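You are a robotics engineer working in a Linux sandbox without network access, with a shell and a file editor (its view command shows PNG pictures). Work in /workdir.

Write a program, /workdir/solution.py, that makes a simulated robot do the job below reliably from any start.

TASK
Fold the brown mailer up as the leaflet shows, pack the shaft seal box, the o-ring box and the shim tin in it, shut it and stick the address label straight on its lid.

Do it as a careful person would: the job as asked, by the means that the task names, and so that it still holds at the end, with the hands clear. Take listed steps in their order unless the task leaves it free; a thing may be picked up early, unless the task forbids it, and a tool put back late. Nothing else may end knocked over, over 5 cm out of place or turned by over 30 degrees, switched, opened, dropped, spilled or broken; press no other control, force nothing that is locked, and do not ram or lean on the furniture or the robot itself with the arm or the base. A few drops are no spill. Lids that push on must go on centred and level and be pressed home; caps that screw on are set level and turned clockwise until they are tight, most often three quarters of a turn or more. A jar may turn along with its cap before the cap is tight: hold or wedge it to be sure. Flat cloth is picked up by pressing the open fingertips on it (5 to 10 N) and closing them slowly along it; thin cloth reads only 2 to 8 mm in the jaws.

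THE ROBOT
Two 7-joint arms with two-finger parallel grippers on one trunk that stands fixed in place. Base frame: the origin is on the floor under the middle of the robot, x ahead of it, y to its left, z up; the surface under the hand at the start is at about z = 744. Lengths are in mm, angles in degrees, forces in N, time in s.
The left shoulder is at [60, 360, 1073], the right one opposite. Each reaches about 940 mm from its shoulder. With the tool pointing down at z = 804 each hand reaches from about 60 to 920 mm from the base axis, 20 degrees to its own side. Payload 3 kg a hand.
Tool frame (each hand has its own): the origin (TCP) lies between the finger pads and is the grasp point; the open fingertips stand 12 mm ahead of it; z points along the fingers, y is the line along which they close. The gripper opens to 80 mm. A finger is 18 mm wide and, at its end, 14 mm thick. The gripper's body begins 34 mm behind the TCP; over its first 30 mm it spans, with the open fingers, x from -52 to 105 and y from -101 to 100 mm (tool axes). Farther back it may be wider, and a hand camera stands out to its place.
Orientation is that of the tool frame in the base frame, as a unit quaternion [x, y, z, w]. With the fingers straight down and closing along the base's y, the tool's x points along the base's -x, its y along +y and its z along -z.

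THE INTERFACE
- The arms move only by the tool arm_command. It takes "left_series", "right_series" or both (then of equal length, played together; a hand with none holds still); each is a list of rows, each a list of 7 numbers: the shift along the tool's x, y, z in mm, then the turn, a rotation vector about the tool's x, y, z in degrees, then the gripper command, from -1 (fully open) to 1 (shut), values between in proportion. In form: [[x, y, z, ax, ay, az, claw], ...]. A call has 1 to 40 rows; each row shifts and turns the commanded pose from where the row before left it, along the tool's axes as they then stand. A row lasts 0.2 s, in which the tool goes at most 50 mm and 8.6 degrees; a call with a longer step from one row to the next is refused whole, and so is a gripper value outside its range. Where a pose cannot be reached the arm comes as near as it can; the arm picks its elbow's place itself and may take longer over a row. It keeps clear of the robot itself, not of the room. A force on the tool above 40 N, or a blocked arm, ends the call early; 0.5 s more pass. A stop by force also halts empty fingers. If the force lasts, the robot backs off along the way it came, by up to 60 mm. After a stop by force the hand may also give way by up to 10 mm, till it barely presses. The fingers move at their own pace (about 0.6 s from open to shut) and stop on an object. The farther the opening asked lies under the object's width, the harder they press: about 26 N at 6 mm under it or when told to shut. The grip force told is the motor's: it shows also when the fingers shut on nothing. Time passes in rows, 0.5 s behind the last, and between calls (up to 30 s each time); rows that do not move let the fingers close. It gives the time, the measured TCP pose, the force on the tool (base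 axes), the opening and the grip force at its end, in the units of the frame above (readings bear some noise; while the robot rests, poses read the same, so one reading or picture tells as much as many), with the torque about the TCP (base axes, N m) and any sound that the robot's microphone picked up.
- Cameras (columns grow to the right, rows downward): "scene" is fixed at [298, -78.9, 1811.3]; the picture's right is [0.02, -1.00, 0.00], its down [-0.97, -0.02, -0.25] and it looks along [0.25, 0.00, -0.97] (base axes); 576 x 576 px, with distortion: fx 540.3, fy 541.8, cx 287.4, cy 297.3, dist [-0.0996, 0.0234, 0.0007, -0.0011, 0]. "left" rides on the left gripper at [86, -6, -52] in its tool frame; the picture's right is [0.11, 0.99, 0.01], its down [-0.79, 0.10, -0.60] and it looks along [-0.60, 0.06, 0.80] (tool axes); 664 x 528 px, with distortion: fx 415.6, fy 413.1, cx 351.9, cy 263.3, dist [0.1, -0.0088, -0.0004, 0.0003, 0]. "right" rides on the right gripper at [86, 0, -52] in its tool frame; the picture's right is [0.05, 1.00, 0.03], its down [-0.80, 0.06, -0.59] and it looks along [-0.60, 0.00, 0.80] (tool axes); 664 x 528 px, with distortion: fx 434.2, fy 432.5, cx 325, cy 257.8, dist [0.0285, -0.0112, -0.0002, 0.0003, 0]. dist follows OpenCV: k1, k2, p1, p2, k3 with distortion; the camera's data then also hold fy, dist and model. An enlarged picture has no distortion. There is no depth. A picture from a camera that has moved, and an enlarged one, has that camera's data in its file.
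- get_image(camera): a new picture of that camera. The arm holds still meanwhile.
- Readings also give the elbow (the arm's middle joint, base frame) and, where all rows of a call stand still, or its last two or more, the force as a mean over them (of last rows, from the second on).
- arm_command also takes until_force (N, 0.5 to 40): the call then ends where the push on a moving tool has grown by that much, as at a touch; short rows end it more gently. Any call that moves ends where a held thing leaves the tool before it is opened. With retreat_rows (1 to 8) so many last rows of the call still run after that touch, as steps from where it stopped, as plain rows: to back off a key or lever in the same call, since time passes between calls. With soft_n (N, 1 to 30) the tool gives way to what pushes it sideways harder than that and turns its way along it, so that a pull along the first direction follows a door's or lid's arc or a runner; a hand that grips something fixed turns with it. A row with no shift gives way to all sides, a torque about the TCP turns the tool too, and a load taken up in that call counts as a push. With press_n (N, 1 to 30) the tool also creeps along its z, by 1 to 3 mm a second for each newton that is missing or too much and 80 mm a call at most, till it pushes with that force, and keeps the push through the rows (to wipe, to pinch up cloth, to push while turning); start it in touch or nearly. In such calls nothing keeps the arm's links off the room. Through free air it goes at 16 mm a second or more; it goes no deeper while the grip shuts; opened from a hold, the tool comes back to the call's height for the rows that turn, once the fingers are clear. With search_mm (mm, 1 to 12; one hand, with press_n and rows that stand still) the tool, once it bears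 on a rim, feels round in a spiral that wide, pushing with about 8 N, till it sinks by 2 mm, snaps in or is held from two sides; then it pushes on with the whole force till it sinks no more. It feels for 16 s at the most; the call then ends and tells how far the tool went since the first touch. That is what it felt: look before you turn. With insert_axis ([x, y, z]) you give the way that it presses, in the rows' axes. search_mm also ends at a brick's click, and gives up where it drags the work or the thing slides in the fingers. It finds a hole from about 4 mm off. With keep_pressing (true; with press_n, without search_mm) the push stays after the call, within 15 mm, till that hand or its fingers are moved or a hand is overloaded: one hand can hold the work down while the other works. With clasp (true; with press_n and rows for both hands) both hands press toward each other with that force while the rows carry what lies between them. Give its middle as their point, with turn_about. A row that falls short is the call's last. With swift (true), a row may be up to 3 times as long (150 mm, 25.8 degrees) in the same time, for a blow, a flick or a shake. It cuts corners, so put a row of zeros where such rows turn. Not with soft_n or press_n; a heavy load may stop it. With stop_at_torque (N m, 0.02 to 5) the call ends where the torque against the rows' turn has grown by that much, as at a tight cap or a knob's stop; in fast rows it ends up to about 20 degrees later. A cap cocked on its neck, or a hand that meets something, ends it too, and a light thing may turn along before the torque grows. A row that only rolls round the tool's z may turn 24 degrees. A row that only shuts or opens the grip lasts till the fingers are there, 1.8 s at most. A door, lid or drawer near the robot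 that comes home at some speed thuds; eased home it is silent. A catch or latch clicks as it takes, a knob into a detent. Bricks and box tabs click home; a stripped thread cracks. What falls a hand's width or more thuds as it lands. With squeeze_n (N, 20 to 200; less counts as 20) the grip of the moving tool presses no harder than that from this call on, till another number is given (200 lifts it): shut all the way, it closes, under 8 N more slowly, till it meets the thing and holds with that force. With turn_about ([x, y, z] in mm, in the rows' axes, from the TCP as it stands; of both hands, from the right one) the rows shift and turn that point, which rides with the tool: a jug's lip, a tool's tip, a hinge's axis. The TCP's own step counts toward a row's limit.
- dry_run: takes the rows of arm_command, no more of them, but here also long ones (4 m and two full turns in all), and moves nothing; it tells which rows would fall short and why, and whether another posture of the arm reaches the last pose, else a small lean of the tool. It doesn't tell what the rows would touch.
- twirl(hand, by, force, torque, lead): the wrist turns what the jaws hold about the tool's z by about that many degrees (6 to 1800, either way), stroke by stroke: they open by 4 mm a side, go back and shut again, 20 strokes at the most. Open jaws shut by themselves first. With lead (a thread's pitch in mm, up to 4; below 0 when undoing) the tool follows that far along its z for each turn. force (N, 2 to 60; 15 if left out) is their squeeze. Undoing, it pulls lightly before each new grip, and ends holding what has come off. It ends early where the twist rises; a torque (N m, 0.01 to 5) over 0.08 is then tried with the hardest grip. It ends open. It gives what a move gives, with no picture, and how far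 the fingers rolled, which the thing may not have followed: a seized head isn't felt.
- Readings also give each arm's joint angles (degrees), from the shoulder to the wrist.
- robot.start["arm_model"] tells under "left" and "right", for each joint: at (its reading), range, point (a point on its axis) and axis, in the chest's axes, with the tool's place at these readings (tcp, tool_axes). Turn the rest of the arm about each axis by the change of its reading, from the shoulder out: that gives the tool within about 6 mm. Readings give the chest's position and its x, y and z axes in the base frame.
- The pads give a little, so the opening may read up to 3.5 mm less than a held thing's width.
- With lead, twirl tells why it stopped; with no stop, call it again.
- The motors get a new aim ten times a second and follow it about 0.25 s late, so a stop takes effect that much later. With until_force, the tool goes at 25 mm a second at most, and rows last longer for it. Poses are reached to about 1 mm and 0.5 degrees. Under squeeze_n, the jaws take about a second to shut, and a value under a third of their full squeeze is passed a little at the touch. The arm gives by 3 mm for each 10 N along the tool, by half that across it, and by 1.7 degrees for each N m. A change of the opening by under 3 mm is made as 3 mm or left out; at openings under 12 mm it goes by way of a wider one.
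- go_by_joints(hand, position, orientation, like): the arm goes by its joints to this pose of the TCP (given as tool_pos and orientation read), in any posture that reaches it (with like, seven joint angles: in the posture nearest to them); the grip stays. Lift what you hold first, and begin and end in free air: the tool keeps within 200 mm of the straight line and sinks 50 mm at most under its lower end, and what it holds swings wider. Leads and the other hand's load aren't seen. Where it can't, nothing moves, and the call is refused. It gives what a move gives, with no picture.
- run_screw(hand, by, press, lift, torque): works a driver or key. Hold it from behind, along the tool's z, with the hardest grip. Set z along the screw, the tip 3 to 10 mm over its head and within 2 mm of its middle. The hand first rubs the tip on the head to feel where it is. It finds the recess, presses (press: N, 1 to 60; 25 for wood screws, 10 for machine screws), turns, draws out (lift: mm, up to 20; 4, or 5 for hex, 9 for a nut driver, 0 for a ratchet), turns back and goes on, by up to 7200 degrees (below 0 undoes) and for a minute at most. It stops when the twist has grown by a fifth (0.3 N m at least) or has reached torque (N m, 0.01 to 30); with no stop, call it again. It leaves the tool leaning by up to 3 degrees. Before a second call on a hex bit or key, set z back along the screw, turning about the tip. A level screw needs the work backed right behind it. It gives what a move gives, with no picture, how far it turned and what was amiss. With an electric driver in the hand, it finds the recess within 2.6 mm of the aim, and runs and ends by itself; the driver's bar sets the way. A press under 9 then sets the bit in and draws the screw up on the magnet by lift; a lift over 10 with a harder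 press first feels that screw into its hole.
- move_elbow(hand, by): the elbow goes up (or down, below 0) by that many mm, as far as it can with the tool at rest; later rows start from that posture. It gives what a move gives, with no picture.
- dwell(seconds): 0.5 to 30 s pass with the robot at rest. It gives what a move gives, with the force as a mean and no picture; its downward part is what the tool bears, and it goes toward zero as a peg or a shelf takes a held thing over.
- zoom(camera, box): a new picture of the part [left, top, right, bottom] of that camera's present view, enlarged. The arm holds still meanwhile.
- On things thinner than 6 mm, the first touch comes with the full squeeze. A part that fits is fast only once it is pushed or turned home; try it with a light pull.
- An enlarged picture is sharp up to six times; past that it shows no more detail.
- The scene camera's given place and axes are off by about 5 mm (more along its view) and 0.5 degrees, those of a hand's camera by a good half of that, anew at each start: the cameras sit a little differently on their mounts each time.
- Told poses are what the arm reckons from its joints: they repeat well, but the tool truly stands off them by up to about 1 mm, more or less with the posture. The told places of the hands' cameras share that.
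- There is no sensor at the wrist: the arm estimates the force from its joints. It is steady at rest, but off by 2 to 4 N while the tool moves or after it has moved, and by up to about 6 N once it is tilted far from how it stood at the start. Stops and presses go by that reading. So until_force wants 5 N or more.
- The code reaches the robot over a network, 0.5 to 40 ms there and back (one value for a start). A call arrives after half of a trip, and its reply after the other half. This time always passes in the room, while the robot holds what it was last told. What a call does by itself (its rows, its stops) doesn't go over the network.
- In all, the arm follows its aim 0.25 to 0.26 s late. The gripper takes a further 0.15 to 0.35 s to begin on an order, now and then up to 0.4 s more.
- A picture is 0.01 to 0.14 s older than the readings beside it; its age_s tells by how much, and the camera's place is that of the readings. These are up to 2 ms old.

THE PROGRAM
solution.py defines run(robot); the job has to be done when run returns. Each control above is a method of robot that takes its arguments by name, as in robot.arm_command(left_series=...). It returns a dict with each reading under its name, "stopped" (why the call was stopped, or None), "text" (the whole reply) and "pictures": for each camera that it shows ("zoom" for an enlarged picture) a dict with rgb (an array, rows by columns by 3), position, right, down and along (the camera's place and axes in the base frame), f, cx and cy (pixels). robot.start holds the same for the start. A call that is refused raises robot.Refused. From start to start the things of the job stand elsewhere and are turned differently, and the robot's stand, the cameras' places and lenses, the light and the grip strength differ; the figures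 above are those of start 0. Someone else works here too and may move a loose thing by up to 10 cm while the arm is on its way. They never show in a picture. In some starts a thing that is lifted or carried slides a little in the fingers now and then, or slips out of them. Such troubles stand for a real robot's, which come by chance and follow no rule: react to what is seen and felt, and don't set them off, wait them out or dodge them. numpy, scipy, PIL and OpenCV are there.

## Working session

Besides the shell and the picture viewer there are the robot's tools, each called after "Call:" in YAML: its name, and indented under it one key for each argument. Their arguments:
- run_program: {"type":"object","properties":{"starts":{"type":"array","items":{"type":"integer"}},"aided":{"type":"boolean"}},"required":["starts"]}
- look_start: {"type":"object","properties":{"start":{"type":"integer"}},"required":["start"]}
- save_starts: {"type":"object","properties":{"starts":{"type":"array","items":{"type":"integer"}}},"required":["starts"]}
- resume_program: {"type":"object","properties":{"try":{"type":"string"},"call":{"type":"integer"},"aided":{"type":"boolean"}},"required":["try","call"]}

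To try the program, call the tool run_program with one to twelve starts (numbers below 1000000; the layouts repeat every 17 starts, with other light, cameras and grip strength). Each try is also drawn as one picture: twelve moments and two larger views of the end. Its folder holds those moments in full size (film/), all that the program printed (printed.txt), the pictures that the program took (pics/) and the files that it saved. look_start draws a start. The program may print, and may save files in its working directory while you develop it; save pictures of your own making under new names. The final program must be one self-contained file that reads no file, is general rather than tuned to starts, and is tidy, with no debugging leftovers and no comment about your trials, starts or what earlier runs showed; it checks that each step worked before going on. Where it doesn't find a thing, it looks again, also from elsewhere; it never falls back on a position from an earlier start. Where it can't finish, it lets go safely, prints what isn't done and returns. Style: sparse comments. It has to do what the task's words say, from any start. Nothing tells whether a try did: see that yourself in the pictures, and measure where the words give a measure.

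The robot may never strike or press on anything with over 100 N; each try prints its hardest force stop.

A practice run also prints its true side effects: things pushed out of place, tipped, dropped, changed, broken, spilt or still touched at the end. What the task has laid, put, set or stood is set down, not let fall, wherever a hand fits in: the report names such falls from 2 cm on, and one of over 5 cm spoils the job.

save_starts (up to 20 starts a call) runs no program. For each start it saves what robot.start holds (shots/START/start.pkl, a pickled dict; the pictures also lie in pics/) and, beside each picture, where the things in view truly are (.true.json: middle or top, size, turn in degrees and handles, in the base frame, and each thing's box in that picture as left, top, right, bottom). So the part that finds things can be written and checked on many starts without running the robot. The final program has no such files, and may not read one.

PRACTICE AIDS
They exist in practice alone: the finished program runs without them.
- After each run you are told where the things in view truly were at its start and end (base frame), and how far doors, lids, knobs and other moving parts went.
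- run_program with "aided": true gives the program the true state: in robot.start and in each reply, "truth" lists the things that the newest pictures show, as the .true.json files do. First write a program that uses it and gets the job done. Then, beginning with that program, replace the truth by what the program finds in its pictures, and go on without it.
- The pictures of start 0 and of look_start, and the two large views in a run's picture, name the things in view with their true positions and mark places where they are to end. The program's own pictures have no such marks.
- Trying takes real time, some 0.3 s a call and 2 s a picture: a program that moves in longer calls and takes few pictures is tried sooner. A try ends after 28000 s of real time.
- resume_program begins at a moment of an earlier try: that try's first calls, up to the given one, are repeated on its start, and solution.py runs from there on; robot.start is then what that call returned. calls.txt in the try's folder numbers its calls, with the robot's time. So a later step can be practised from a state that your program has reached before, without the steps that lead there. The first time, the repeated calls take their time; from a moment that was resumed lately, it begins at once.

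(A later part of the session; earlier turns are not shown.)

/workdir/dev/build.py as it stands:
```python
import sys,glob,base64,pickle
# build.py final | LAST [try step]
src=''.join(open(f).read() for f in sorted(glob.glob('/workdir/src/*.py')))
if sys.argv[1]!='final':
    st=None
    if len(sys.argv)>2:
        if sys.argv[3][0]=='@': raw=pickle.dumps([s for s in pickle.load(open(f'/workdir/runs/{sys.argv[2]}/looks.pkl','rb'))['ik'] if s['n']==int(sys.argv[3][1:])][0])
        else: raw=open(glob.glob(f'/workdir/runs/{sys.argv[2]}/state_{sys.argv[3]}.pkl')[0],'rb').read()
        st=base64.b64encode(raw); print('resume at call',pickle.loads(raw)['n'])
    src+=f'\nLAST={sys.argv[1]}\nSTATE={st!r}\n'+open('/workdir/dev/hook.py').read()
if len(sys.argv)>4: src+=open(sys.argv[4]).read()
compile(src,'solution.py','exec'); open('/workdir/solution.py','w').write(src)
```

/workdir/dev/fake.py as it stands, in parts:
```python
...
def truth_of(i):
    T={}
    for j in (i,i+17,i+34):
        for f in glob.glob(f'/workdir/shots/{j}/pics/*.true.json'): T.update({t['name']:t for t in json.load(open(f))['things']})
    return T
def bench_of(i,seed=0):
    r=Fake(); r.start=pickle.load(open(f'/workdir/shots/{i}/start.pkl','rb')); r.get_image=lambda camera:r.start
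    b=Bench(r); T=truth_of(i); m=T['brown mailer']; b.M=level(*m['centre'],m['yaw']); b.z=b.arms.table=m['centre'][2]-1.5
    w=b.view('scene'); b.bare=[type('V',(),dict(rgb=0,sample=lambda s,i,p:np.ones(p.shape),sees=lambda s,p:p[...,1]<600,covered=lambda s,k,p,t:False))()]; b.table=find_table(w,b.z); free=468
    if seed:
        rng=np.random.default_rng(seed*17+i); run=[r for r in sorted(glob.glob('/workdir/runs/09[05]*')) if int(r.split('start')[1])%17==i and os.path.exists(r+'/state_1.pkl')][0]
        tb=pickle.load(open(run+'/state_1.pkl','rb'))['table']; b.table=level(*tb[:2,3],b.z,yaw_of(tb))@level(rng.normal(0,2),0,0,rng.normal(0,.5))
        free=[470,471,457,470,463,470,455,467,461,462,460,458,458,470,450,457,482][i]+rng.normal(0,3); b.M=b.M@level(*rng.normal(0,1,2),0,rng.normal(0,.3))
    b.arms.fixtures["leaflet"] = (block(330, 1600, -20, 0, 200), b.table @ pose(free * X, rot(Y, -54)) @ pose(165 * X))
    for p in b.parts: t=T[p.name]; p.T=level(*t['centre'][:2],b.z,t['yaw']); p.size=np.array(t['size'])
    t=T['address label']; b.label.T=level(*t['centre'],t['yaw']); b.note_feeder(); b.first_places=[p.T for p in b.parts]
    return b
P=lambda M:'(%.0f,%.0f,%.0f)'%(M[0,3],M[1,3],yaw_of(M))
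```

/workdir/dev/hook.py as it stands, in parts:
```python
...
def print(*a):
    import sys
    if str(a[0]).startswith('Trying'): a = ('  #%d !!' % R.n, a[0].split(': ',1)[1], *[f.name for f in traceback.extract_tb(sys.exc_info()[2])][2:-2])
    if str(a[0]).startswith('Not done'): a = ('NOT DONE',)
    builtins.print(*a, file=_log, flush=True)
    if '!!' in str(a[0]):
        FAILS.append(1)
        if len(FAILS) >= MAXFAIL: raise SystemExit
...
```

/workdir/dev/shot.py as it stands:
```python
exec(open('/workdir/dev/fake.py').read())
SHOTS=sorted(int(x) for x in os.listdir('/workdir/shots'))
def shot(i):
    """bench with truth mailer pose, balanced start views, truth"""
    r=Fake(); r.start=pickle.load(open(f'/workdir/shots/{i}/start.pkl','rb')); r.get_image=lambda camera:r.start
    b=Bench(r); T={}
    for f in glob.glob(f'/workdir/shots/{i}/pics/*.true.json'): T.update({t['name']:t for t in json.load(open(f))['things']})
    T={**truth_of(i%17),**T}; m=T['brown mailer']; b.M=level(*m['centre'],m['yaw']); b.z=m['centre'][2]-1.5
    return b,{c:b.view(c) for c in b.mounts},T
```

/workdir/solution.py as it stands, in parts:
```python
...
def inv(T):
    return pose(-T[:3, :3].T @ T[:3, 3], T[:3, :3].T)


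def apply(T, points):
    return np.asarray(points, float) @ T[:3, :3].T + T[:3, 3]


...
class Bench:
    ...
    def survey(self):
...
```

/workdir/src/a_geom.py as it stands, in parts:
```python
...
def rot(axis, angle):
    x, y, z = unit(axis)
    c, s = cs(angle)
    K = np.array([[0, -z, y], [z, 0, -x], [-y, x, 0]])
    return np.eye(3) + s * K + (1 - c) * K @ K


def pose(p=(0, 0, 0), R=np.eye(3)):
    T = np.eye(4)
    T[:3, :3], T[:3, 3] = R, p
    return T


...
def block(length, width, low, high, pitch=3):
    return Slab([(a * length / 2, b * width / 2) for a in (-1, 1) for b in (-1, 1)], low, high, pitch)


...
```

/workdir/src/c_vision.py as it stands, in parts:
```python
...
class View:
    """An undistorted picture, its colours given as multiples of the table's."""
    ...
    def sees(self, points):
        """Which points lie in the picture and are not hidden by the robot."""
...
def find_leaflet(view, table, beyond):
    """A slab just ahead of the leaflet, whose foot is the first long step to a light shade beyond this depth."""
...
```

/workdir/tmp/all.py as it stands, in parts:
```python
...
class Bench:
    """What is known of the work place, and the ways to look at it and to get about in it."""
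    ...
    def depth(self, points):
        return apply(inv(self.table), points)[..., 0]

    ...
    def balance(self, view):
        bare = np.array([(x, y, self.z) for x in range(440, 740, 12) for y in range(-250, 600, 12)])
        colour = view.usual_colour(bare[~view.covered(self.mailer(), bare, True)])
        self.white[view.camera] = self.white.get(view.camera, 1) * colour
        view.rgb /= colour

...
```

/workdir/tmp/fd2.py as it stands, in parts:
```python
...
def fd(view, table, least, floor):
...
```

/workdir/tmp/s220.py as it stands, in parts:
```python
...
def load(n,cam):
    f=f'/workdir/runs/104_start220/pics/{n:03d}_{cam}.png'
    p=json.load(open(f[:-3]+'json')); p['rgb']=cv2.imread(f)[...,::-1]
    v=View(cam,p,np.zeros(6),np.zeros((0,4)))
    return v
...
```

View /workdir/tmp/a.png

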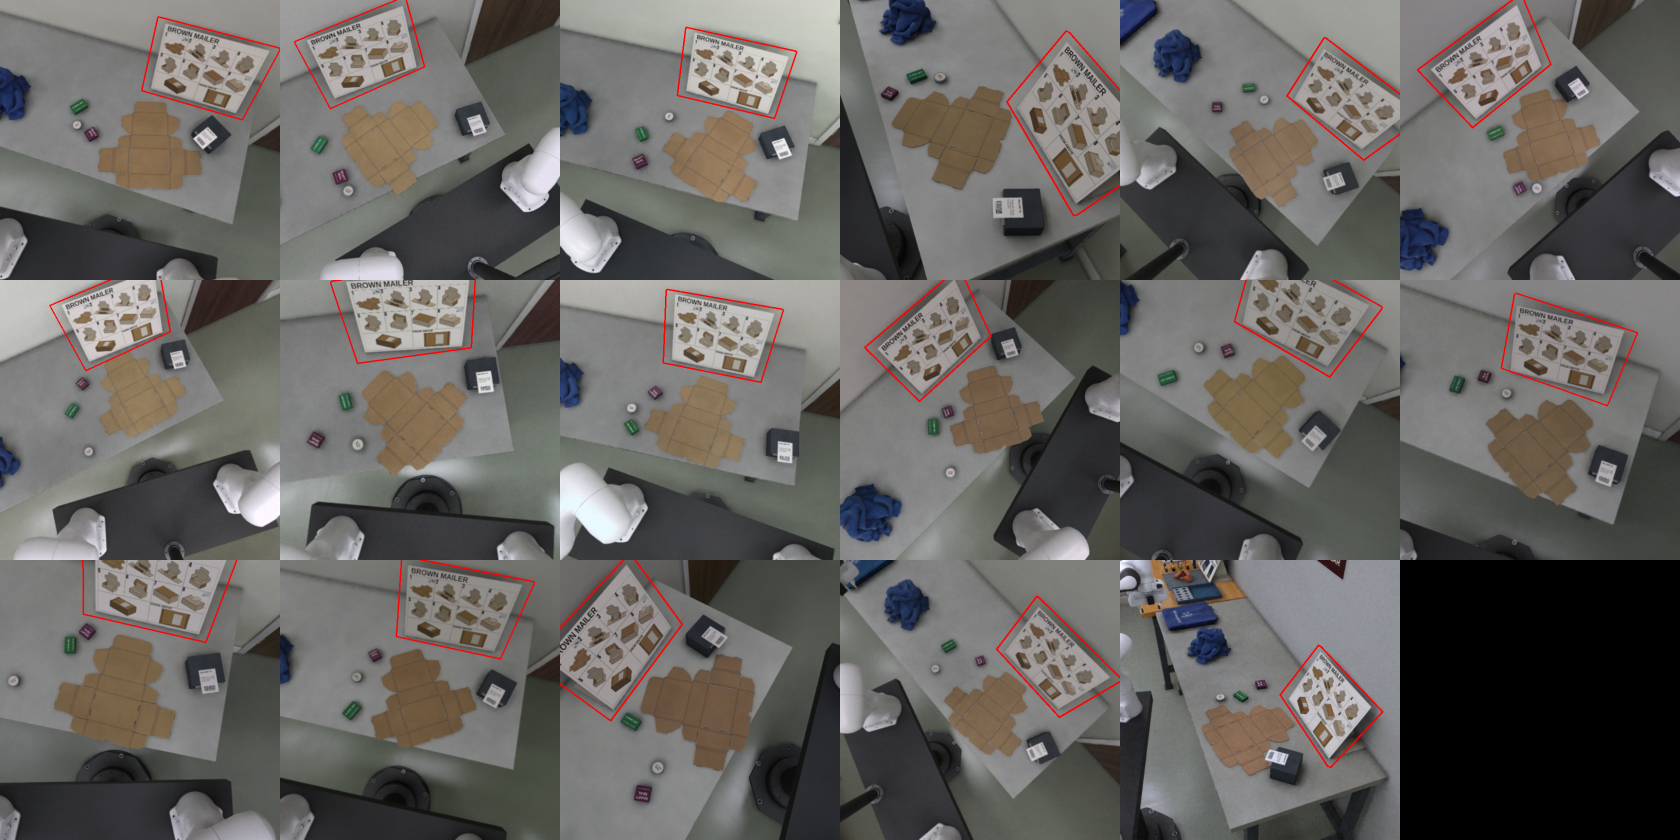

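```bash
cd /workdir && sed -n 114,272p src/b_arms.py; cat dev/kall.sh; sed -n 1,200p dev/kin.py | head -120
```

```text
class Arms:
    """Moves the hands along poses, clear of each other and of the hard things in `fixtures`."""

    def __init__(self, robot):
        self.robot, self.reading = robot, robot.start
        self.chain = {h: Chain(robot.start, h) for h in HANDS}
        self.aim = {h: self.at(h) for h in HANDS}
        self.gap = {h: min(self.width(h), 80) for h in HANDS}
        self.fixtures = {"stand": (block(330, 1000, -60, 0, 50), pose(self.chain["left"].points[0] * Z - 333 * Z))}
        self.table = 760
        self.heard = ""

    def at(self, h):
        return pose(self.reading[h + "_tool_pos"], Rotation.from_quat(self.reading[h + "_orientation"]).as_matrix())

    def joints(self, h):
        return np.array(self.reading[h + "_joint angles"], float)

    def width(self, h):
        return self.reading[h + "_grip_width"]

    def balls(self, h):
        return self.chain[h].balls(self.joints(h)[None], self.width(h), [self.at(h)])

    def room(self, h, balls, body):
        return np.minimum(apart(balls, self.balls(OTHER[h])), clearance(balls, [*self.fixtures.values(), *body]))

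    def sweep(self, paths):
        """Each arm's balls along the paths, and the room left at each step."""
        balls = {h: self.balls(h) for h in HANDS}
        for h, path in paths.items():
            balls[h] = self.chain[h].balls(self.chain[h].follow(self.joints(h), path)[0], self.gap[h], path)
        room = apart(*balls.values())
        for h in paths:
            room = np.minimum(room, clearance(balls[h], self.fixtures.values()))
        return balls, room

    def split(self, ways, mm, deg):
        """Cuts ways of equal length into rows, the hands keeping time."""
        paths = {h: [self.aim[h]] for h in ways}
        count = len(next(iter(ways.values())))
        for i, (far, wide) in enumerate(zip(np.broadcast_to(mm, count), np.broadcast_to(deg, count))):
            steps = {h: np.concatenate(step(paths[h][-1], ways[h][i])) for h in ways}
            n = int(1 + max(max(np.linalg.norm(d[:3]) / far, np.linalg.norm(d[3:]) / wide) for d in steps.values()))
            for h, path in paths.items():
                path += [path[-1] @ nudge(steps[h] * (k + 1) / n) for k in range(n)]
        return {h: path[1:] for h, path in paths.items()}

    def move(self, ways, mm=45, deg=8, gap=None, rest=0, **options):
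        if gap is not None:
            self.gap.update({h: float(np.clip(gap, 0, 80)) for h in ways})
        paths = self.split(ways, mm, deg)
        balls, room = self.sweep({h: [self.aim[h]] + path for h, path in paths.items()})
        require(room.min() > min(-12, room[0] - 4), "an arm has no room to move")
        low = np.min([(balls[h][..., 2] - balls[h][..., 3]).min(1) for h in paths], 0) - self.table
        tight = (np.minimum(room[1:], room[:-1]) < 35) | (low[1:] < 12)
        paths = self.split(paths, np.where(tight, 16, 49), np.where(tight, 4.1, 8.5))
        paths = {h: path + path[-1:] * rest for h, path in paths.items()}
        intended, stops = dict(self.aim), 0
        while any(paths.values()):
            count = min([self.prepare(h, path[:40]) for h, path in paths.items()])
            done = self.play({h: path[:count] for h, path in paths.items()}, options)
            intended.update({h: path[done - 1] for h, path in paths.items() if h in ways})
            paths = {h: path[done:] for h, path in paths.items()}
            if self.reading["stopped"]:
                stops += 1
                require(stops < 4 and not re.search("other arm|outside", self.reading["stopped"]), "an arm is blocked")
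                if stops > 1 and "robot's body" in self.reading["stopped"]:
                    raise OutOfReach("an arm is too near the robot's body")
                # A stop slackens both hands: creep back to where they were, then go on.
                count = 1 + len(next(iter(paths.values())))
                pace = np.where(np.arange(count) < 3, 2.5, 49)
                paths = self.split({h: [T] + paths[h] if h in ways else [T] * count for h, T in intended.items()},
                                   pace, pace.clip(0, 8.5))

    def prepare(self, h, path):
        """Gets the elbow ready for the path and tells how many of its rows the arm can then follow."""
        _, misses, pauses = self.chain[h].follow(self.joints(h), path)
        if 0 in pauses:
            self.swing_elbow(h, path[0])
        if misses[0] > 25:
            raise OutOfReach("a pose is out of reach")
        return min([row for row in [*pauses, *np.flatnonzero(misses > 25)] if row] + [len(path)])

    def play(self, paths, options):
        """Sends one call and tells how many of its rows are done."""
        def off(h, T):
            return np.abs(np.concatenate(step(self.at(h), T))).max()

        series = {}
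        for h, path in paths.items():
            series[h + "_series"] = [np.r_[np.concatenate(step(A, B)), 1 - self.gap[h] / 40].tolist()
                                     for A, B in zip([self.aim[h]] + path, path)]
        self.note(self.robot.arm_command(**series, **options))
        if self.reading["stopped"]:
            row = re.search(r"row (\d+)", self.reading["stopped"])
            return min(max(1, int(row[1]) - 1), len(path)) if row else len(path)
        short = [h for h, path in paths.items() if h + " hand out of reach" in self.reading["text"]
                 or off(h, path[-1]) > 8 + 0.3 * np.linalg.norm(self.reading[h + "_ft_force"])]
        self.aim.update({h: self.at(h) if h in short else path[-1] for h, path in paths.items()})
        if any(off(h, paths[h][-1]) > 8 for h in short):
            raise OutOfReach("a pose was out of reach")
        return len(path)

    def note(self, reading):
        self.reading = reading
        self.heard += reading.get("heard") or ""
        if reading["stopped"]:
            self.aim = {h: self.at(h) for h in HANDS}

    def go(self, h, way=None, **how):
        way = self.aim[h] if way is None else way
        self.move({h: np.reshape(way, (-1, 4, 4))}, **how)

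    def feel(self, tools):
        """Presses the fingertips on a surface that they should just touch, and tells how much higher it is."""
        self.move({h: [up(T, 10)] for h, T in tools.items()}, mm=30)
        self.move({h: [up(T, -5)] for h, T in tools.items()}, mm=0.8, rest=2)
        return {h: self.at(h)[2, 3] - T[2, 3] for h, T in tools.items()}

    def choose(self, h, ways, gap, body):
        """The first way that is in reach and clear of the body, else the least bad."""
        faults = []
        for way in ways:
            path = [self.aim[h]] + self.split({h: way}, 25, 8)[h]
            q, miss, _ = self.chain[h].follow(self.joints(h), path)
            room = self.room(h, self.chain[h].balls(q, gap, path), body)
            count = 4 * np.arange(len(room))
            wanted = np.minimum(25, np.minimum(room[0] + count, room[-1] + count[::-1]) - 5)
            slack = self.chain[h].slack(q)
            lacks = ((wanted - room).max() / 4, 2 * (wanted.clip(max=2) - room).max(), (miss.max() - 5) / 3,
                     min(8, slack[0]) - slack.min())
            faults.append(np.linalg.norm(np.clip(lacks, 0, None)))
            if faults[-1] == 0:
                break
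        return ways[int(np.argmin(faults))]

    def swing_elbow(self, h, T):
        """Moves the elbow up or down to where it is best for the nearby pose T."""
        chain = self.chain[h]
        postures = np.vstack([chain.solve([T], self.joints(h), rounds)[0] for rounds in (4, 8, 45)])
        start, first, end = chain.forward(postures)[1][:, 3, 2]
        worthwhile = np.abs(postures[2] - postures[0]).max() > min(chain.slack(postures[0]) - 12, 14)
        if worthwhile and (first - start) * (end - start) > 0:
            with suppress(self.robot.Refused):
                self.note(self.robot.move_elbow(hand=h, by=float(end - start)))

    def unwind(self, h, T, body, stretch=0):
        """Goes by the joints to the easiest posture at the pose T, if that is a change and safe; tells if it did."""
        chain, now = self.chain[h], self.joints(h)
        (easy,), (miss,) = chain.solve([T])
        if miss > 2 or chain.slack(easy) < 4 or np.abs(easy - now).max() < 25:
            return False
        # An elbow that is stretched on the way keeps the hand high.
        postures = np.array([q - stretch * np.eye(7)[3] for q in (now, easy) if stretch] + [easy])
        balls = chain.balls(np.vstack(np.linspace([now, *postures[:-1]], postures, 15, axis=1)), self.gap[h])
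        room = self.room(h, balls, body).clip(max=(balls[..., 2] - balls[..., 3]).min(1) - self.table)
        if room.min() < (0 if stretch else min(20, room[0] - 2)):
#!/bin/bash
# kall.sh FROM TO [LAST]
cd /workdir; export OMP_NUM_THREADS=1
python3 dev/kin.py "range($1,$2,2)" $3 > tmp/k1.txt 2>&1 &
python3 dev/kin.py "range($1+1,$2,2)" $3 > tmp/k2.txt 2>&1; wait; cat tmp/k1.txt tmp/k2.txt | cut -c1-250
exec(open('/workdir/dev/fake.py').read())
import traceback; V=os.environ.get('V'); exec(os.environ.get('PRE',''))
def I(v): return '('+','.join('%d'%round(x) for x in v)+')'
def raw(c,q,p):
    o=[]
    for T in p: (q,),(m,)=c.solve([T],q,3); o.append((q,m))
    return map(np.array,zip(*o))
def sim(i,last=99):
    b=bench_of(i%17,i//17); r=b.robot; A=b.arms; rd=dict(r.start); out=[]; st=dict(slack=99,room=99,rows=0,miss=0,m2=0); hold_w=[3]
    def put(h,q):
        T=A.chain[h].forward(q[None])[0][0]; rd[h+'_joint angles']=q; rd[h+'_tool_pos']=T[:3,3]; rd[h+'_orientation']=Rotation.from_matrix(T[:3,:3]).as_quat()
    def cmd(**k):
        rd.update(stopped=None,text='',heard='click')
        paths={}
        for h in HANDS:
            if h+'_series' in k:
                T=A.aim[h]; p=[]
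                for row in k[h+'_series']: T=T@nudge(np.array(row[:6])); p.append(T)
                paths[h]=p
        pass
        for h,p in paths.items():
            q,m=raw(A.chain[h],A.joints(h),p); put(h,q[-1]); sl=A.chain[h].slack(q); j=sl.argmin(); L=inv(b.M)@p[j]
            if sl[j]<st['slack']: st['slack']=sl[j]; st['sw']='%s%s%s z%s q%s M%s'%(h[0],'T'*('travel' in [f.name for f in traceback.extract_stack()]),I(L[:3,3]),I(10*L[:2,2]),I(q[j]),P(b.M))
            st['miss']=max(st['miss'],m.max())
            T2=A.chain[h].forward(q)[0]; m=np.array([np.linalg.norm(np.concatenate(step(a,c))*[1,1,1,5,5,5]) for a,c in zip(T2,p)])
            if m.max()>st['m2']:
                j=m.argmax(); st['m2']=m.max(); L=inv(b.M)@p[j]; fr=[f.name for f in traceback.extract_stack()]
                st['what']='%s%s %s cam%s z%s q%s'%(h[0],'T' if 'travel' in fr else '',I(L[:3,3]),I(10*L[:2,0]),I(10*L[:2,2]),I(q[j]))
            rd[h+'_grip_width']=max(A.gap[h],hold_w[0] if h=='left' else 3)
        st['rows']+=len(p)+2.5
        return dict(rd)
    def gbj(hand,position,orientation,like): put(hand,np.array(like)); out.append('J'); return dict(rd)
    def me(hand,by):
        c=A.chain[hand]; q=A.joints(hand); T,Pp,Ax=c.forward(q[None]); T=T[0]; goal=Pp[0,3,2]+by; st['el']=st.get('el',0)+1
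        for k in range(60):
            Tq,Pp,Ax=c.forward(q[None]); n=np.linalg.svd(np.dstack([np.cross(Ax,Tq[:,None,:3,3]-Pp)/300,Ax])[0].T)[2][-1]
            qs=np.array([q,q+4*n,q-4*n]); j=np.abs(c.forward(qs)[1][:,3,2]-goal).argmin()
            if j==0 or (qs[j]>c.high).any() or (qs[j]<c.low).any(): break
            q=c.solve([T],qs[j],3)[0][0]
        if V=='e': out.append('\n e%s %.0f %s->%s'%(hand[0],by,I(A.joints(hand)),I(q)))
        put(hand,q); return dict(rd)
    rng=np.random.default_rng(i)
    def look(*a): b.M=b.M@level(*rng.normal(0,1.5,2),0,rng.normal(0,.5)); b.folds['front']+=rng.normal(0,1)*(60<b.folds['front']<80)
    r.move_elbow=me; A.feel=lambda t:(A.move({h:[T] for h,T in t.items()}),dict.fromkeys(t,0))[1]
    r.arm_command=cmd; r.go_by_joints=gbj; b.look=look; b.view=lambda *a:None
    def find(t,views,around,span,behind=(),lift=.3):
        if lift>=1 and np.linalg.norm(around[:2]-b.M[:2,3])<40: t.T=pose(around,b.M[:3,:3])
        return True
    Thing.find=find; globals()['fit']=lambda *a,**k:(np.zeros(len(a[3])),1,99)
    og=b.grasp
    def grasp(p,l): o=og(p,l); hold_w[0]=o[2]; return o
    b.grasp=grasp; osd=b.release
    def sd(*a): osd(*a); hold_w[0]=3; out.append('a')
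    omr=b.make_room
    def mr(balls,margin):
        omr(balls,margin); c=min([clearance(balls.reshape(1,-1,4),p.body())[0] for p in b.loose]+[99])
        if c<margin: out.append(' LEFT%.0f '%c)
    b.make_room=mr; opk=b.pick
    def pk(p,*a):
        o=opk(p,*a)
        if not o: out.append('HEM')
        return o
    b.pick=pk
    b.release=sd; orr=b.route
    def route(g): return orr(g)
    obp=b.best_place
    def bp(*a):
        o=obp(*a)
        if o[1]>25 or V: out.append(' c%.0f%s'%(o[1],P(o[0])))
        return o
    b.best_place=bp; osw=A.sweep
    def sw(paths):
        balls,room=osw(paths); j=room.argmin()
        if room[j]<st['room']:
            st['room']=room[j]; who='arms'
            for h in paths:
                for k,f in A.fixtures.items():
                    if clearance(balls[h][j:j+1],[f])[0]<=room[j]+1e-6: who=k+str(int(np.argmin(f[0].distance(apply(inv(f[1]),balls[h][j,:,:3]))-balls[h][j,:,3])))
            st['who']=who+('T' if 'travel' in [f.name for f in traceback.extract_stack()] else '')+''.join(h[0]+I((inv(b.M)@(paths[h][j] if h in paths else A.aim[h]))[:3,3]) for h in HANDS)
        return balls,room
    A.sweep=sw; och=A.choose
    def ch(h,ways,gap,body):
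        way=och(h,ways,gap,body); path=[A.aim[h]]+A.split({h:way},12,4)[h]; q=A.chain[h].follow(A.joints(h),path)[0]; balls=A.chain[h].balls(q,gap,path)
        room=clearance(balls,body); j=room.argmin()
        if room[j]<min(0,room[0]-4,room[-1]-4) or room[j]<-6:
            k=int(np.argmin([clearance(balls[j:j+1],[f])[0] for f in body])); f=body[k]
            out.append('\n    HIT%.0f(%.0f,%.0f) %s b%d %s%s>%s'%(room[j],room[0],room[-1],(list(PANELS)+['part']*3)[k],np.argmin(f[0].distance(apply(inv(f[1]),balls[j,:,:3]))-balls[j,:,3]),h[0],I((inv(b.M)@path[0])[:3,3]),I((inv(b.M)@path[-1])[:3,3])))
        return way
    A.choose=ch
    b.route=route; b.overview(); b.stand_back()
    def survey(b):
        for h,s in OUTWARD.items():
            for a in (((-1, 0), -20, 380), ((0, s), -10, 280), ((0.9, 0.44 * s), -15, 340)): b.peer(h,apply(b.M,(0,60,0)),*a)
            b.travel(h,b.ready(h))
        b.travel('right',hand(apply(b.M,(0,90,51.5)),(-1,-1)),0); b.stand_back(); b.peer("left", (590, 490, b.z), (-0.7, 0.7), -25, 480); b.stand_back()
    Bench.survey=survey
    for k,(name,act,*d) in list(enumerate(plan(b)))[:last+1]:
        st.update(slack=99,room=99,miss=0,m2=0); out.append(f'.{k}')
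        try: act(b,*d)
        except Trouble as e:
            out.append('FAIL %s %s'%(e,[(f.name,f.lineno) for f in traceback.extract_tb(e.__traceback__)][1:-2])+st['who']); break
        if st['m2']>4: out.append('\n    miss%.0f %s'%(st['m2'],st['what']))
        elif st['slack']<4: out.append('\n    sl %s'%st['sw'])
        if st['room']<5: out.append(' r%.0f %s '%(st['room'],st['who']))
    print(i,'t%.0f e%d'%(st['rows']/5,st.get('el',0)),''.join(out),flush=True)
if __name__=='__main__':
    for i in eval(sys.argv[1]): sim(i,int(sys.argv[2]) if len(sys.argv)>2 else 99)
```

```bash
cd /workdir && grep -n "find_leaflet" -A22 src/c_vision.py && grep -n "find_leaflet" -B4 -A4 src/e_bench.py && cmp solution.py tmp/final_104.py && echo "solution.py is still the run-104 build"
```

```text
207:def find_leaflet(view, table, beyond):
208-    """A slab just ahead of the leaflet, whose foot is the first long step to a light shade beyond this depth."""
209-    xs, ys, lines, plain = np.arange(300, 800, 2), np.arange(-600, 600, 8), [], []
210-    for yaw in np.arange(-10, 10.1, 0.5):
211-        rgb, seen = view.plan(table @ level(0, 0, 0, yaw), xs, ys)
212-        seen &= cv2.dilate(brownness(rgb), np.ones((7, 1))) < 0.5
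213-        light, seen = np.log(rgb.min(-1).clip(0.7)), seen[3:] & seen[:-3]
214-        rise = np.clip(light[3:] - light[:-3], 0, 0.2) * seen
215-        mean = cv2.blur(rise, (45, 1))
216-        middle = apply(level(0, 0, 0, yaw), np.outer(xs[3:], X) + np.outer(ys[mean.argmax(1)], Y))
217-        lines.append(np.c_[mean.max(1), middle[:, :2], ys[mean.argmax(1)]])
218-        plain.extend(cv2.dilate(rise + ~seen, np.ones((7, 5))) < 0.1)
219-    strength, depth, across, along = np.vstack(lines).T
220-    strength *= depth > beyond
221-    nearest = depth[strength >= 0.6 * strength.max()].min()
222-    k = np.argmax(strength * (depth < nearest + 30))
223-    beside = ys[plain[k]] - along[k]
224-    right, left = beside[beside < -150].max(initial=-800), beside[beside > 150].min(initial=800)
225-    foot = table @ pose((depth[k] - 28, across[k] + (left + right) / 2, 0), rot(Y, -54))
226-    return block(330, left - right + 30, -20, 0, 200), foot @ pose(165 * X)
227-
228-
229-def scan(views, M, folds, name, angles):
175-        self.balance(wide)
176-        self.calibrate(wide)
177-        self.table = find_table(wide, self.z)
178-        beyond = self.depth(self.footprint([self.M])[..., :3]).max()
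179:        self.arms.fixtures["leaflet"] = find_leaflet(wide, self.table, beyond)
180-        self.bare = [wide, self.peer("left", (590, 490, self.z), (-0.7, 0.7), -25, 480)]
181-        self.stand_back()
182-        for part in self.parts:
183-            self.hunt(part, 0, self.bare)
solution.py is still the run-104 build
```

```bash
cd /workdir && dev/ed <<'EOF'
@@@
    """A slab just ahead of the leaflet, whose foot is the first long step to a light shade beyond this depth."""
===
    """A slab round the leaning leaflet, whose foot is the first long step to a light shade beyond this depth."""
@@@
    return block(330, left - right + 30, -20, 0, 200), foot @ pose(165 * X)
===
    return block(330, left - right + 30, -300, 0, 200), foot @ pose(165 * X)
@@@
        self.arms.fixtures["leaflet"] = find_leaflet(wide, self.table, beyond)
===
        leaflet, T = find_leaflet(wide, self.table, beyond)
        wall = self.table @ pose((self.depth(T[:3, 3]) + 130) * X)
        self.arms.fixtures.update(leaflet=(leaflet, T), wall=(block(40, 2400, 0, 600, 400), wall))
EOF
python3 - <<'EOF'
p='/workdir/dev/fake.py'; s=open(p).read()
old=s[s.index('    b.arms.fixtures["leaflet"]'):s.index('    for p in b.parts:')]
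new='''    y=[-205,19,-18,-126,-133,-40,-208,-47,123,78,20,41,-14,-104,44,-43,-69][i]; Tl=b.table @ pose((free,y,0), rot(Y, -54)) @ pose(165 * X)
    b.arms.fixtures.update(leaflet=(block(330, 500, -300, 0, 200), Tl), wall=(block(40, 2400, 0, 600, 400), b.table @ pose((b.depth(Tl[:3, 3]) + 130) * X)))
'''
open(p,'w').write(s.replace(old,new))
EOF
cat tmp/k1.txt tmp/k2.txt | cut -c1-200 > tmp/k_before.txt; (time dev/kall.sh 17 34) 2>&1
```

```text
17 t722 e31 JJ.0.1a.2.3aa.4.5.6.7.8a.9a.10a.11.12.13
19 t735 e49 J.0.1.2.3aaa.4.5.6.7.8a.9a.10a.11.12.13
21 t771 e43 JJ.0.1.2 c59(410,-50,-90) c61(410,-20,-90)aaa LEFT-1 .3.4.5.6.7.8a.9a.10a.11.12.13
23 t728 e38 JJ.0.1.2a.3aa.4.5.6.7.8a.9a.10a.11.12.13
25 t764 e46 J.0.1 c135(418,14,-74)aa.2 c71(440,100,-90) c139(440,190,-90) c50(440,190,-90).3 c79(530,220,-90)a
    sl rT(48,152,273) z(-2,0) q(20,70,61,34,-46,81,-42) M(533,219,-89) r-2 feeder13l(-69,-66,63)r(214,-10,38) .4.5.6.7.8a.9a.10a.11.12.13
27 t742 e41 JJ.0.1.2a.3aa.4a.5.6.7.8a.9a.10a.11.12.13
29 t742 e49 JJ.0.1a.2a.3.4a.5.6.7.8a.9a.10a.11.12.13
31 t724 e33 JJ.0.1a.2.3aa.4.5.6.7.8a.9a.10a.11.12.13
33 t742 e36 JJ.0.1a.2 c102(470,280,-105) c44(500,310,-105).3.4.5.6.7a.8a.9a.10a.11.12.13
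18 t794 e38 J.0.1aaa
    sl l(-166,-81,41) z(0,0) q(-87,38,66,161,-88,34,17) M(400,163,-105).2 c26(440,70,-90)aa LEFT5 .3.4.5.6.7.8a.9a.10a.11.12.13
20 t848 e44 JJ.0.1aaa
    sl r(164,-75,40) z(0,0) q(-67,42,71,161,-86,39,73) M(385,-45,-80).2 c42(410,-50,-90) c43(410,-50,-90).3.4.5.6.7.8a.9a.10a.11.12.13
22 t746 e47 JJ.0.1aaa
    sl r(159,-80,40) z(0,0) q(-69,40,68,160,-86,37,-21) M(407,-74,-80).2 c27(440,40,-90) c27(440,40,-90) c27(440,40,-90).3.4.5.6.7.8a.9a.10a.11.12.13
24 t736 e44 JJ.0.1a.2 c49(500,160,-90) c39(500,160,-90).3.4.5.6.7.8a.9a.10a.11.12.13
26 t768 e45 J.0.1a r5 label6l(-164,-83,12)r(159,80,12) .2 c30(440,10,-90) c30(440,10,-90)aa.3.4.5.6.7.8a.9a.10a.11.12.13
28 t723 e31 JJ.0.1.2a.3.4.5.6.7a.8a.9a.10a.11.12.13
30 t728 e30 JJ.0.1a r5 label13l(-160,81,10)r(165,-84,11) .2a.3a.4.5.6.7.8a.9a.10a.11.12.13
32 t714 e40 J.0.1.2 c44(470,130,-90) c44(470,130,-90).3 c45(530,190,-90)a
    sl r(106,21,31) z(-1,5) q(-12,69,61,108,-111,52,116) M(529,191,-89).4.5.6.7.8a.9a.10a.11.12.13

real	6m33.347s
user	12m17.807s
sys	0m8.981s
```

```bash
cd /workdir && cat tmp/k_before.txt | cut -c1-170; grep -h "^33 \|^50 \|^16 \|^67 " -A1 tmp/k*_old.txt tmp/kall.txt | cut -c1-200; sed -n 1,140p src/f_job.py
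```

```text
0 t722 e33 JJ.0.1.2a.3aa.4.5.6.7.8a.9a.10a.11.12.13
2 t749 e45 J.0.1.2.3aaa.4.5.6.7.8a.9a.10a.11.12.13
4 t750 e49 JJ.0.1.2 c50(410,-50,-90) c51(410,-20,-90) c43(410,-20,-90) c43(380,10,-75) c50(410,-50,-90).3aaa.4.5.6.7.8a.9a.10a.11.12.13
6 t762 e41 JJ.0.1.2a.3aa.4a LEFT15 .5.6.7.8a.9a.10a.11.12.13
8 t756 e44 J.0.1 c132(423,19,-73)aa.2 c60(470,130,-90) c132(440,190,-90) c38(440,190,-90).3 c79(530,220,-90)a
    miss10 r (106,21,31) cam(-2,-9) z(-1,5) q(11,52,36,102,-92,33,119).4.5.6.7.8a.9a.10a.11.12.13
10 t743 e39 JJ.0.1.2a.3aa.4a.5.6.7.8a.9a.10a.11.12.13
12 t742 e46 JJ.0.1a.2a.3.4a.5.6.7.8a.9a.10a.11.12.13
14 t724 e36 JJ.0.1a.2.3aa.4.5.6.7.8a.9a.10a.11.12.13
16 t720 e34 JJ.0.1a.2 c99(470,280,-105) c46(500,310,-105).3.4.5.6.7a.8a.9a.10a.11.12.13
1 t767 e46 J.0.1aaa
    sl l(-166,-81,40) z(0,0) q(-93,37,65,161,-88,33,10) M(402,201,-105).2 c31(440,40,-90) c34(440,70,-90).3.4.5.6.7.8a.9a.10a.11.12.13
3 t833 e60 JJ.0.1a.2 c60(410,-20,-90) c60(410,40,-90) c44(410,40,-90) c34(410,40,-75) c33(410,40,-75)a.3.4.5.6.7.8a.9a.10a.11.12.13
5 t752 e47 JJ.0.1aaa.2.3.4.5.6.7.8a.9a.10a.11.12.13
7 t751 e41 JJ.0.1a.2 c47(500,160,-90) c38(500,160,-90).3.4.5.6.7.8a.9a.10a.11.12.13
9 t755 e41 J.0.1aaa.2 c31(440,40,-90) c31(440,40,-90).3a.4.5.6.7.8a.9a.10a.11.12.13
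11 t716 e35 JJ.0.1.2 c46(590,130,-105)aa.3 c35(590,100,-90).4.5.6.7.8a.9a.10a.11.12.13
13 t727 e28 JJ.0.1aa r1 label13l(-160,81,10)r(165,-84,10) .2.3a.4.5.6.7.8a.9a.10a.11.12.13
15 t719 e41 J.0.1.2 c34(500,100,-90) c38(470,130,-90).3 c45(530,190,-90)a
    sl r(112,17,32) z(-1,5) q(-12,67,59,109,-110,50,116) M(528,189,-90).4.5.6.7.8a.9a.10a.11.12.13
16 t692 e33 JJ.0.1a.2 c61(590,-110,-105) c46(500,310,-105).3.4.5.6.7.8a.9a.10a.11.12.13
--
50 t729 e37 JJ.0.1a.2 c104(470,280,-105) c45(500,310,-105)a.3.4.5.6.7.8a.9a.10a.11.12.13
52 t768 e39 J.0.1aaa
--
67 t726 e37 JJ.0.1a.2 c100(470,280,-105) c45(500,310,-105).3.4.5.6.7a.8a.9a.10a.11.12.13
69 t769 e43 J.0.1aaa


# ---------------------------------------------------------------- the job

def slide(bench, route):
    """Slides the flat blank, caged between two fingertips, as far along the route as one cage reaches."""
    arms, options = bench.arms, []
    cameras = [cs(angle) for angle in range(0, 360, 30)]

    def worth(cost):
        count = np.argmax(np.r_[cost, np.inf] > max(16, min(cost[0] + 4, 25)))
        return count - 0.1 * cost[:max(count, 1)].mean(), count

    for cage in CAGES:
        tips = {}
        for h, corner in zip(HANDS, cage):
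            tips[h] = corner, max(cameras, key=lambda camera: worth(
                arms.strain({h: route @ cage_tip(corner, camera, 2)}, {h: 0})[0]
                + 3 - 3 * OUTWARD[h] * route[:, 1, :2] @ camera))
        tools = {h: route @ cage_tip(*tips[h], 2) for h in HANDS}
        cost = arms.strain(tools, dict.fromkeys(HANDS, 0))[0]
        cost += 60 * (0.6 - unit((tools["left"] - tools["right"])[:, :3, 3])[:, 1]).clip(0)
        options.append((worth(cost), tips))
    (_, count), tips = max(options, key=lambda option: option[0])
    require(count > 1, "there is no way to slide the blank")

    def at(frames, play, height):
        return {h: up(np.reshape(frames, (-1, 4, 4)) @ cage_tip(*tips[h], play), height + felt[h]) for h in HANDS}

    felt = dict.fromkeys(HANDS, 0)
    bench.make_room(np.vstack([hand_balls(T, 0) for T in at(route[:count], 7, 0).values()]), 12)
    bench.stand_back()
    for h, T in at(route[0], 7, 50).items():
        bench.travel(h, T[0], 0)
    bench.look()
    if np.abs(np.concatenate(step(bench.M, route[0]))).max() > 6:
        return
    felt = arms.feel({h: T[0] for h, T in at(bench.M, 7, 0).items()})
    felt = {h: min(rise, 1.5) if rise > -2.5 else 1 for h, rise in felt.items()}  # a tip may be past the table's edge
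    arms.move(at(bench.M, 7, 1.3), mm=3, rest=1)
    arms.move(at([bench.M, *route[1:count]], 2, 1.3), mm=5, deg=2)
    bench.M = route[count - 1]
    arms.move(at(bench.M, 6, 2), mm=3)
    arms.move(at(bench.M, 6, 30), mm=15)
    bench.stand_back()
    bench.look()


def raise_front_wall(bench):
    script = front_script(128)
    plans = []
    for side in (1, -1):
        lip = pose((55 * side, -121.5, 0))
        places = [bench.table @ level(-25, y, 1.5, yaw) @ inv(lip) for y in range(-300, 400, 20)
                  for yaw in (-100, -90, -80)]
        moments = key_moments(script, side) + key_moments([work(cage_tip((1, -1), (1, 0), 2))], side)
        plans.append((*bench.best_place(moments, [M for M in places if M[1, 3] > -130]), side, lip, moments))
    goal, _, side, lip, moments = min(plans, key=lambda plan: plan[1])
    for _ in range(6):
        offset, turn = step(bench.M, goal)
        if np.linalg.norm(offset) < 15 and abs(turn[2]) < 5 and -35 < bench.depth((bench.M @ lip)[:3, 3]) < -18:
            break
        route = bench.route(goal @ pose(4 * unit(-step(goal, bench.M)[0] * [1, 1, 0])))  # the cage has some play
        bench.clear_for(route, moments, 40)
        slide(bench, route)
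    else:
        raise Trouble("the blank does not come to the table's edge")
    crew = Crew(bench, side)
    bench.stand_back()
    with crew.folding({"front": (75, 0, 110)}):
        crew.play(script)
    require(bench.folds["front"] > 60, "the front wall does not stand")


def easier_crew(bench, grip, script, sequels=([],)):
    """The crew for a script, and the one of some sets of later moments that goes best with it."""
    def cost(crew, later):
        moments = key_moments([hold(grip)] + script, crew.side) + later
        return bench.best_place(moments)[1] + min(crew.reach_cost(grip), 16)

    return min(((Crew(bench, side), later) for side in (1, -1) for later in sequels), key=lambda pair: cost(*pair))


def raise_back_wall(bench):
    folds = bench.folds
    creasing = {side: key_moments(back_over_script(42, 156), side) for side in (1, -1)}

    def grip():
        return front_grip(folds["front"], lean=-5)

    if folds["back"] < 25:
        crew, later = easier_crew(bench, grip(), back_lift_script(folds["front"]), creasing.values())
        crew.take(grip, back_lift_script(folds["front"]), later)
        with crew.folding({"back": (40, 0, 90)}):
            crew.play(back_lift_script(crew.front))
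        require(folds["back"] > 25, "the back wall did not come up")
    crew = Crew(bench, min(creasing, key=lambda side: bench.rate(bench.M[None], creasing[side])[0]))
    with crew.folding({"back": (88, 20, 125), "lid": (4, -15, 50), "front": (folds["front"], 40, 110),
                       ("back ear", 1): (-14,), ("back ear", -1): (-14,)}):
        crew.play(back_over_script(min(folds["back"], 80), 156 if folds["back"] < 65 else 159))
    require(80 < folds["back"] < 108, "the back wall does not stand")


def lock_tabs(crew):
    """Holds the liner upright in jaws that just touch it and pushes its tabs into their slots."""
    arms, gap = crew.bench.arms, 9
    for depth in (15, 13, 12, 11, 11, 10, 10, 10, 9, 9):
        if "click" not in arms.heard:
            crew.play([work(astride(10), gap=gap, rest=4), work(astride(10, depth), mm=2, rest=3)])
            gap = np.clip(gap + (-1 if arms.width(crew.hands[WORKER]) > 9.9 else 1), 5, 10)
            crew.play([work(astride(10), gap=16, rest=2)])
    crew.play([work(gap=40), work(astride(12, 120))])
    require("click" in arms.heard, "the side wall's tabs did not click home")


def fold_side(bench, side):
    folds, crew = bench.folds, Crew(bench, side)
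    second = folds["rim", -side] > 75
    if folds["rim", side] > 75 and folds["side", side] > 82:
        return
    foot, front = (-94, 90) if second else (-226, 87)
    plan = ear_script(-1, 88) + ear_script(1, 88) + side_script(front, foot) + roll_script(48)
    plan += lid_back_script(4) if second else lid_forward_script(4)
    crew.take(lambda: front_grip(front), plan, press=4, front=front)
    with crew.folding({"back": (87, 66, 100), "lid": (-12 if second else 4, -35, 25), "tuck": (5, -20, 30),
                       ("front ear", side): (84, 0, 130), ("back ear", side): (84, -16, 130)}):
        if second and folds["lid"] > -6:
            crew.play(lid_back_script(folds["lid"]))
            folds["lid"] = -12
        for end, name, wall in ((-1, "front ear", min(front, 89)), (1, "back ear", min(folds["back"], 90))):
            if folds[name, side] < 60:
                crew.play(ear_script(end, wall))
        if not second:
            crew.play(lid_forward_script(folds["lid"]))
    require(min(folds["front ear", side], folds["back ear", side]) > 60, "an ear is not folded in")
    if folds["side", side] < 28:
        with crew.folding({("side", side): (48, 0, 95)}):
            crew.play(side_script(front, foot))
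        require(folds["side", side] > 28, "the side wall did not come up")
    with crew.folding({"front": (90,), "back": (88,), ("front ear", side): (90,), ("back ear", side): (90,),
```

```bash
cd /workdir && python3 dev/build.py final && awk 'length>120' solution.py; python3 -c "import ast;ast.parse(open('solution.py').read());import solution;print('ok')"; python3 -m pyflakes solution.py 2>&1 | head; diff tmp/final_104.py solution.py; cat > tmp/sv.py <<'EOF'
exec(open('/workdir/dev/shot.py').read())
b,V,T=shot(1002); wide=V['scene']
b.overview=lambda:wide; b.calibrate=lambda w:None; b.peer=lambda *a:V['left']; b.stand_back=lambda:None; b.travel=lambda *a:None
b.survey()
for k,(s,F) in b.arms.fixtures.items(): Q=apply(inv(b.table)@F,s.corners); print(k,Q.min(0),Q.max(0))
print([P(p.T) for p in b.parts],P(b.label.T))
EOF
OMP_NUM_THREADS=1 python3 tmp/sv.py
```

```text
ok
python3.13: No module named pyflakes
714,716c714,716
< def free_depth(view, table):
<     """How deep the table is free ahead of the leaflet, whose foot is the nearest long step to a lighter shade."""
<     xs, ys, lines = np.arange(300, 800, 2), np.arange(-600, 600, 8), []
---
> def find_leaflet(view, table, beyond):
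>     """A slab round the leaning leaflet, whose foot is the first long step to a light shade beyond this depth."""
>     xs, ys, lines, plain = np.arange(300, 800, 2), np.arange(-600, 600, 8), [], []
720,726c720,733
<         light = np.log(rgb.min(-1))
<         rise = cv2.blur(np.clip(light[3:] - light[:-3], 0, 0.2) * (seen[3:] & seen[:-3]), (45, 1))
<         c, s = cs(yaw)
<         lines.append(np.c_[rise.max(1), xs[3:] * c - ys[rise.argmax(1)] * s])
<     strength, depth = np.vstack(lines).T
<     nearest = depth[strength > 0.6 * strength.max()].min()
<     return depth[np.argmax(strength * (depth < nearest + 30))] - 28
---
>         light, seen = np.log(rgb.min(-1).clip(0.7)), seen[3:] & seen[:-3]
>         rise = np.clip(light[3:] - light[:-3], 0, 0.2) * seen
>         mean = cv2.blur(rise, (45, 1))
>         middle = apply(level(0, 0, 0, yaw), np.outer(xs[3:], X) + np.outer(ys[mean.argmax(1)], Y))
>         lines.append(np.c_[mean.max(1), middle[:, :2], ys[mean.argmax(1)]])
>         plain.extend(cv2.dilate(rise + ~seen, np.ones((7, 5))) < 0.1)
>     strength, depth, across, along = np.vstack(lines).T
>     strength *= depth > beyond
>     nearest = depth[strength >= 0.6 * strength.max()].min()
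>     k = np.argmax(strength * (depth < nearest + 30))
>     beside = ys[plain[k]] - along[k]
>     right, left = beside[beside < -150].max(initial=-800), beside[beside > 150].min(initial=800)
>     foot = table @ pose((depth[k] - 28, across[k] + (left + right) / 2, 0), rot(Y, -54))
>     return block(330, left - right + 30, -300, 0, 200), foot @ pose(165 * X)
1286,1287c1293,1296
<         foot = self.table @ pose(free_depth(wide, self.table) * X, rot(Y, -54))
<         self.arms.fixtures["leaflet"] = (block(330, 1600, -20, 0, 200), foot @ pose(165 * X))
---
>         beyond = self.depth(self.footprint([self.M])[..., :3]).max()
>         leaflet, T = find_leaflet(wide, self.table, beyond)
>         wall = self.table @ pose((self.depth(T[:3, 3]) + 130) * X)
>         self.arms.fixtures.update(leaflet=(leaflet, T), wall=(block(40, 2400, 0, 600, 400), wall))Traceback (most recent call last):
  File "/workdir/tmp/sv.py", line 4, in <module>
    b.survey()
    ~~~~~~~~^^
  File "/workdir/tmp/all.py", line 1301, in survey
    self.hunt(self.label, 75, [wide])
    ~~~~~~~~~^^^^^^^^^^^^^^^^^^^^^^^^
  File "/workdir/tmp/all.py", line 1357, in hunt
    require(best, f"the {thing.name} is not found")
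    ~~~~~~~^^^^^^^^^^^^^^^^^^^^^^^^^^^^^^^^^^^^^^^^
  File "/workdir/tmp/all.py", line 38, in require
    raise Trouble(failure)
Trouble: the address label is not found
```

```bash
cd /workdir && cat > tmp/sv.py <<'EOF'
exec(open('/workdir/dev/shot.py').read())
b,V,T=shot(1002); print('label unhidden by arm in start picture 1002:',V['scene'].sees(np.array([T['address label']['centre']])))
res=[r for r in pickle.load(open('/workdir/tmp/fd.pkl','rb')) if r['name'][0]!='s'][int(sys.argv[1])::2]
n=0
for r in res:
    T=truth_of(r['st']%17)
    for j in SHOTS:
        if j%17==r['st']%17 and 'address label' not in T: T={**shot(j)[2],**T}
    b=Bench(b.robot); b.z=r['M'][2,3]-1.5
    wide=View('scene',r['p'],np.zeros(6),r['balls']); b.balance(wide)
    b.overview=lambda:wide; b.calibrate=lambda w:None; b.peer=lambda *a:wide; b.stand_back=lambda:None; b.travel=lambda *a:None; b.tour=lambda:[]
    try: b.survey()
    except Trouble as e: print(r['name'],e); continue
    err=[np.linalg.norm(p.T[:2,3]-T[p.name]['centre'][:2]) for p in b.parts+[b.label]]; n+=1
    if max(err)>40: print(r['name'],np.round(err))
print(n,'of',len(res))
for k,(s,F) in b.arms.fixtures.items(): Q=apply(inv(b.table)@F,s.corners); print(k,Q.min(0),Q.max(0))
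EOF
export OMP_NUM_THREADS=1; python3 tmp/sv.py 0 > tmp/o1 2>&1 & python3 tmp/sv.py 1 > tmp/o2 2>&1; wait; cat tmp/o1 tmp/o2
```

```text
label unhidden by arm in start picture 1002: [False]
103_start207 the shaft seal box is not found
102_start190 [  0.  94. 112.   6.]
090_start126 the shim tin is not found
46 of 48
stand [-629.4 -522.3  -64.4] [-114.6  522.3   -4.4]
leaflet [ 457.  -210.3 -176.3] [893.7 291.7 267. ]
wall [  664. -1200.     0.] [ 704. 1200.  600.]
feeder [ 261.  -253.8    0. ] [ 393.9 -120.9   77. ]
label [ 243.5 -217.6   70. ] [ 333.8 -149.8   77. ]
label unhidden by arm in start picture 1002: [False]
101_start161 the o-ring box is not found
095_start139 [ 21.  24. 372.  17.]
090_start122 [ 23.  97. 124.   8.]
46 of 47
stand [-489.9 -512.5  -56.4] [-74.1 512.5   3.6]
leaflet [ 473.  -229.6 -176.3] [909.7 264.4 267. ]
wall [  680. -1200.     0.] [ 720. 1200.  600.]
feeder [  53.3 -361.5    0. ] [ 191.8 -223.    77. ]
label [  37.5 -322.4   70. ] [ 130.4 -250.6   77. ]
```

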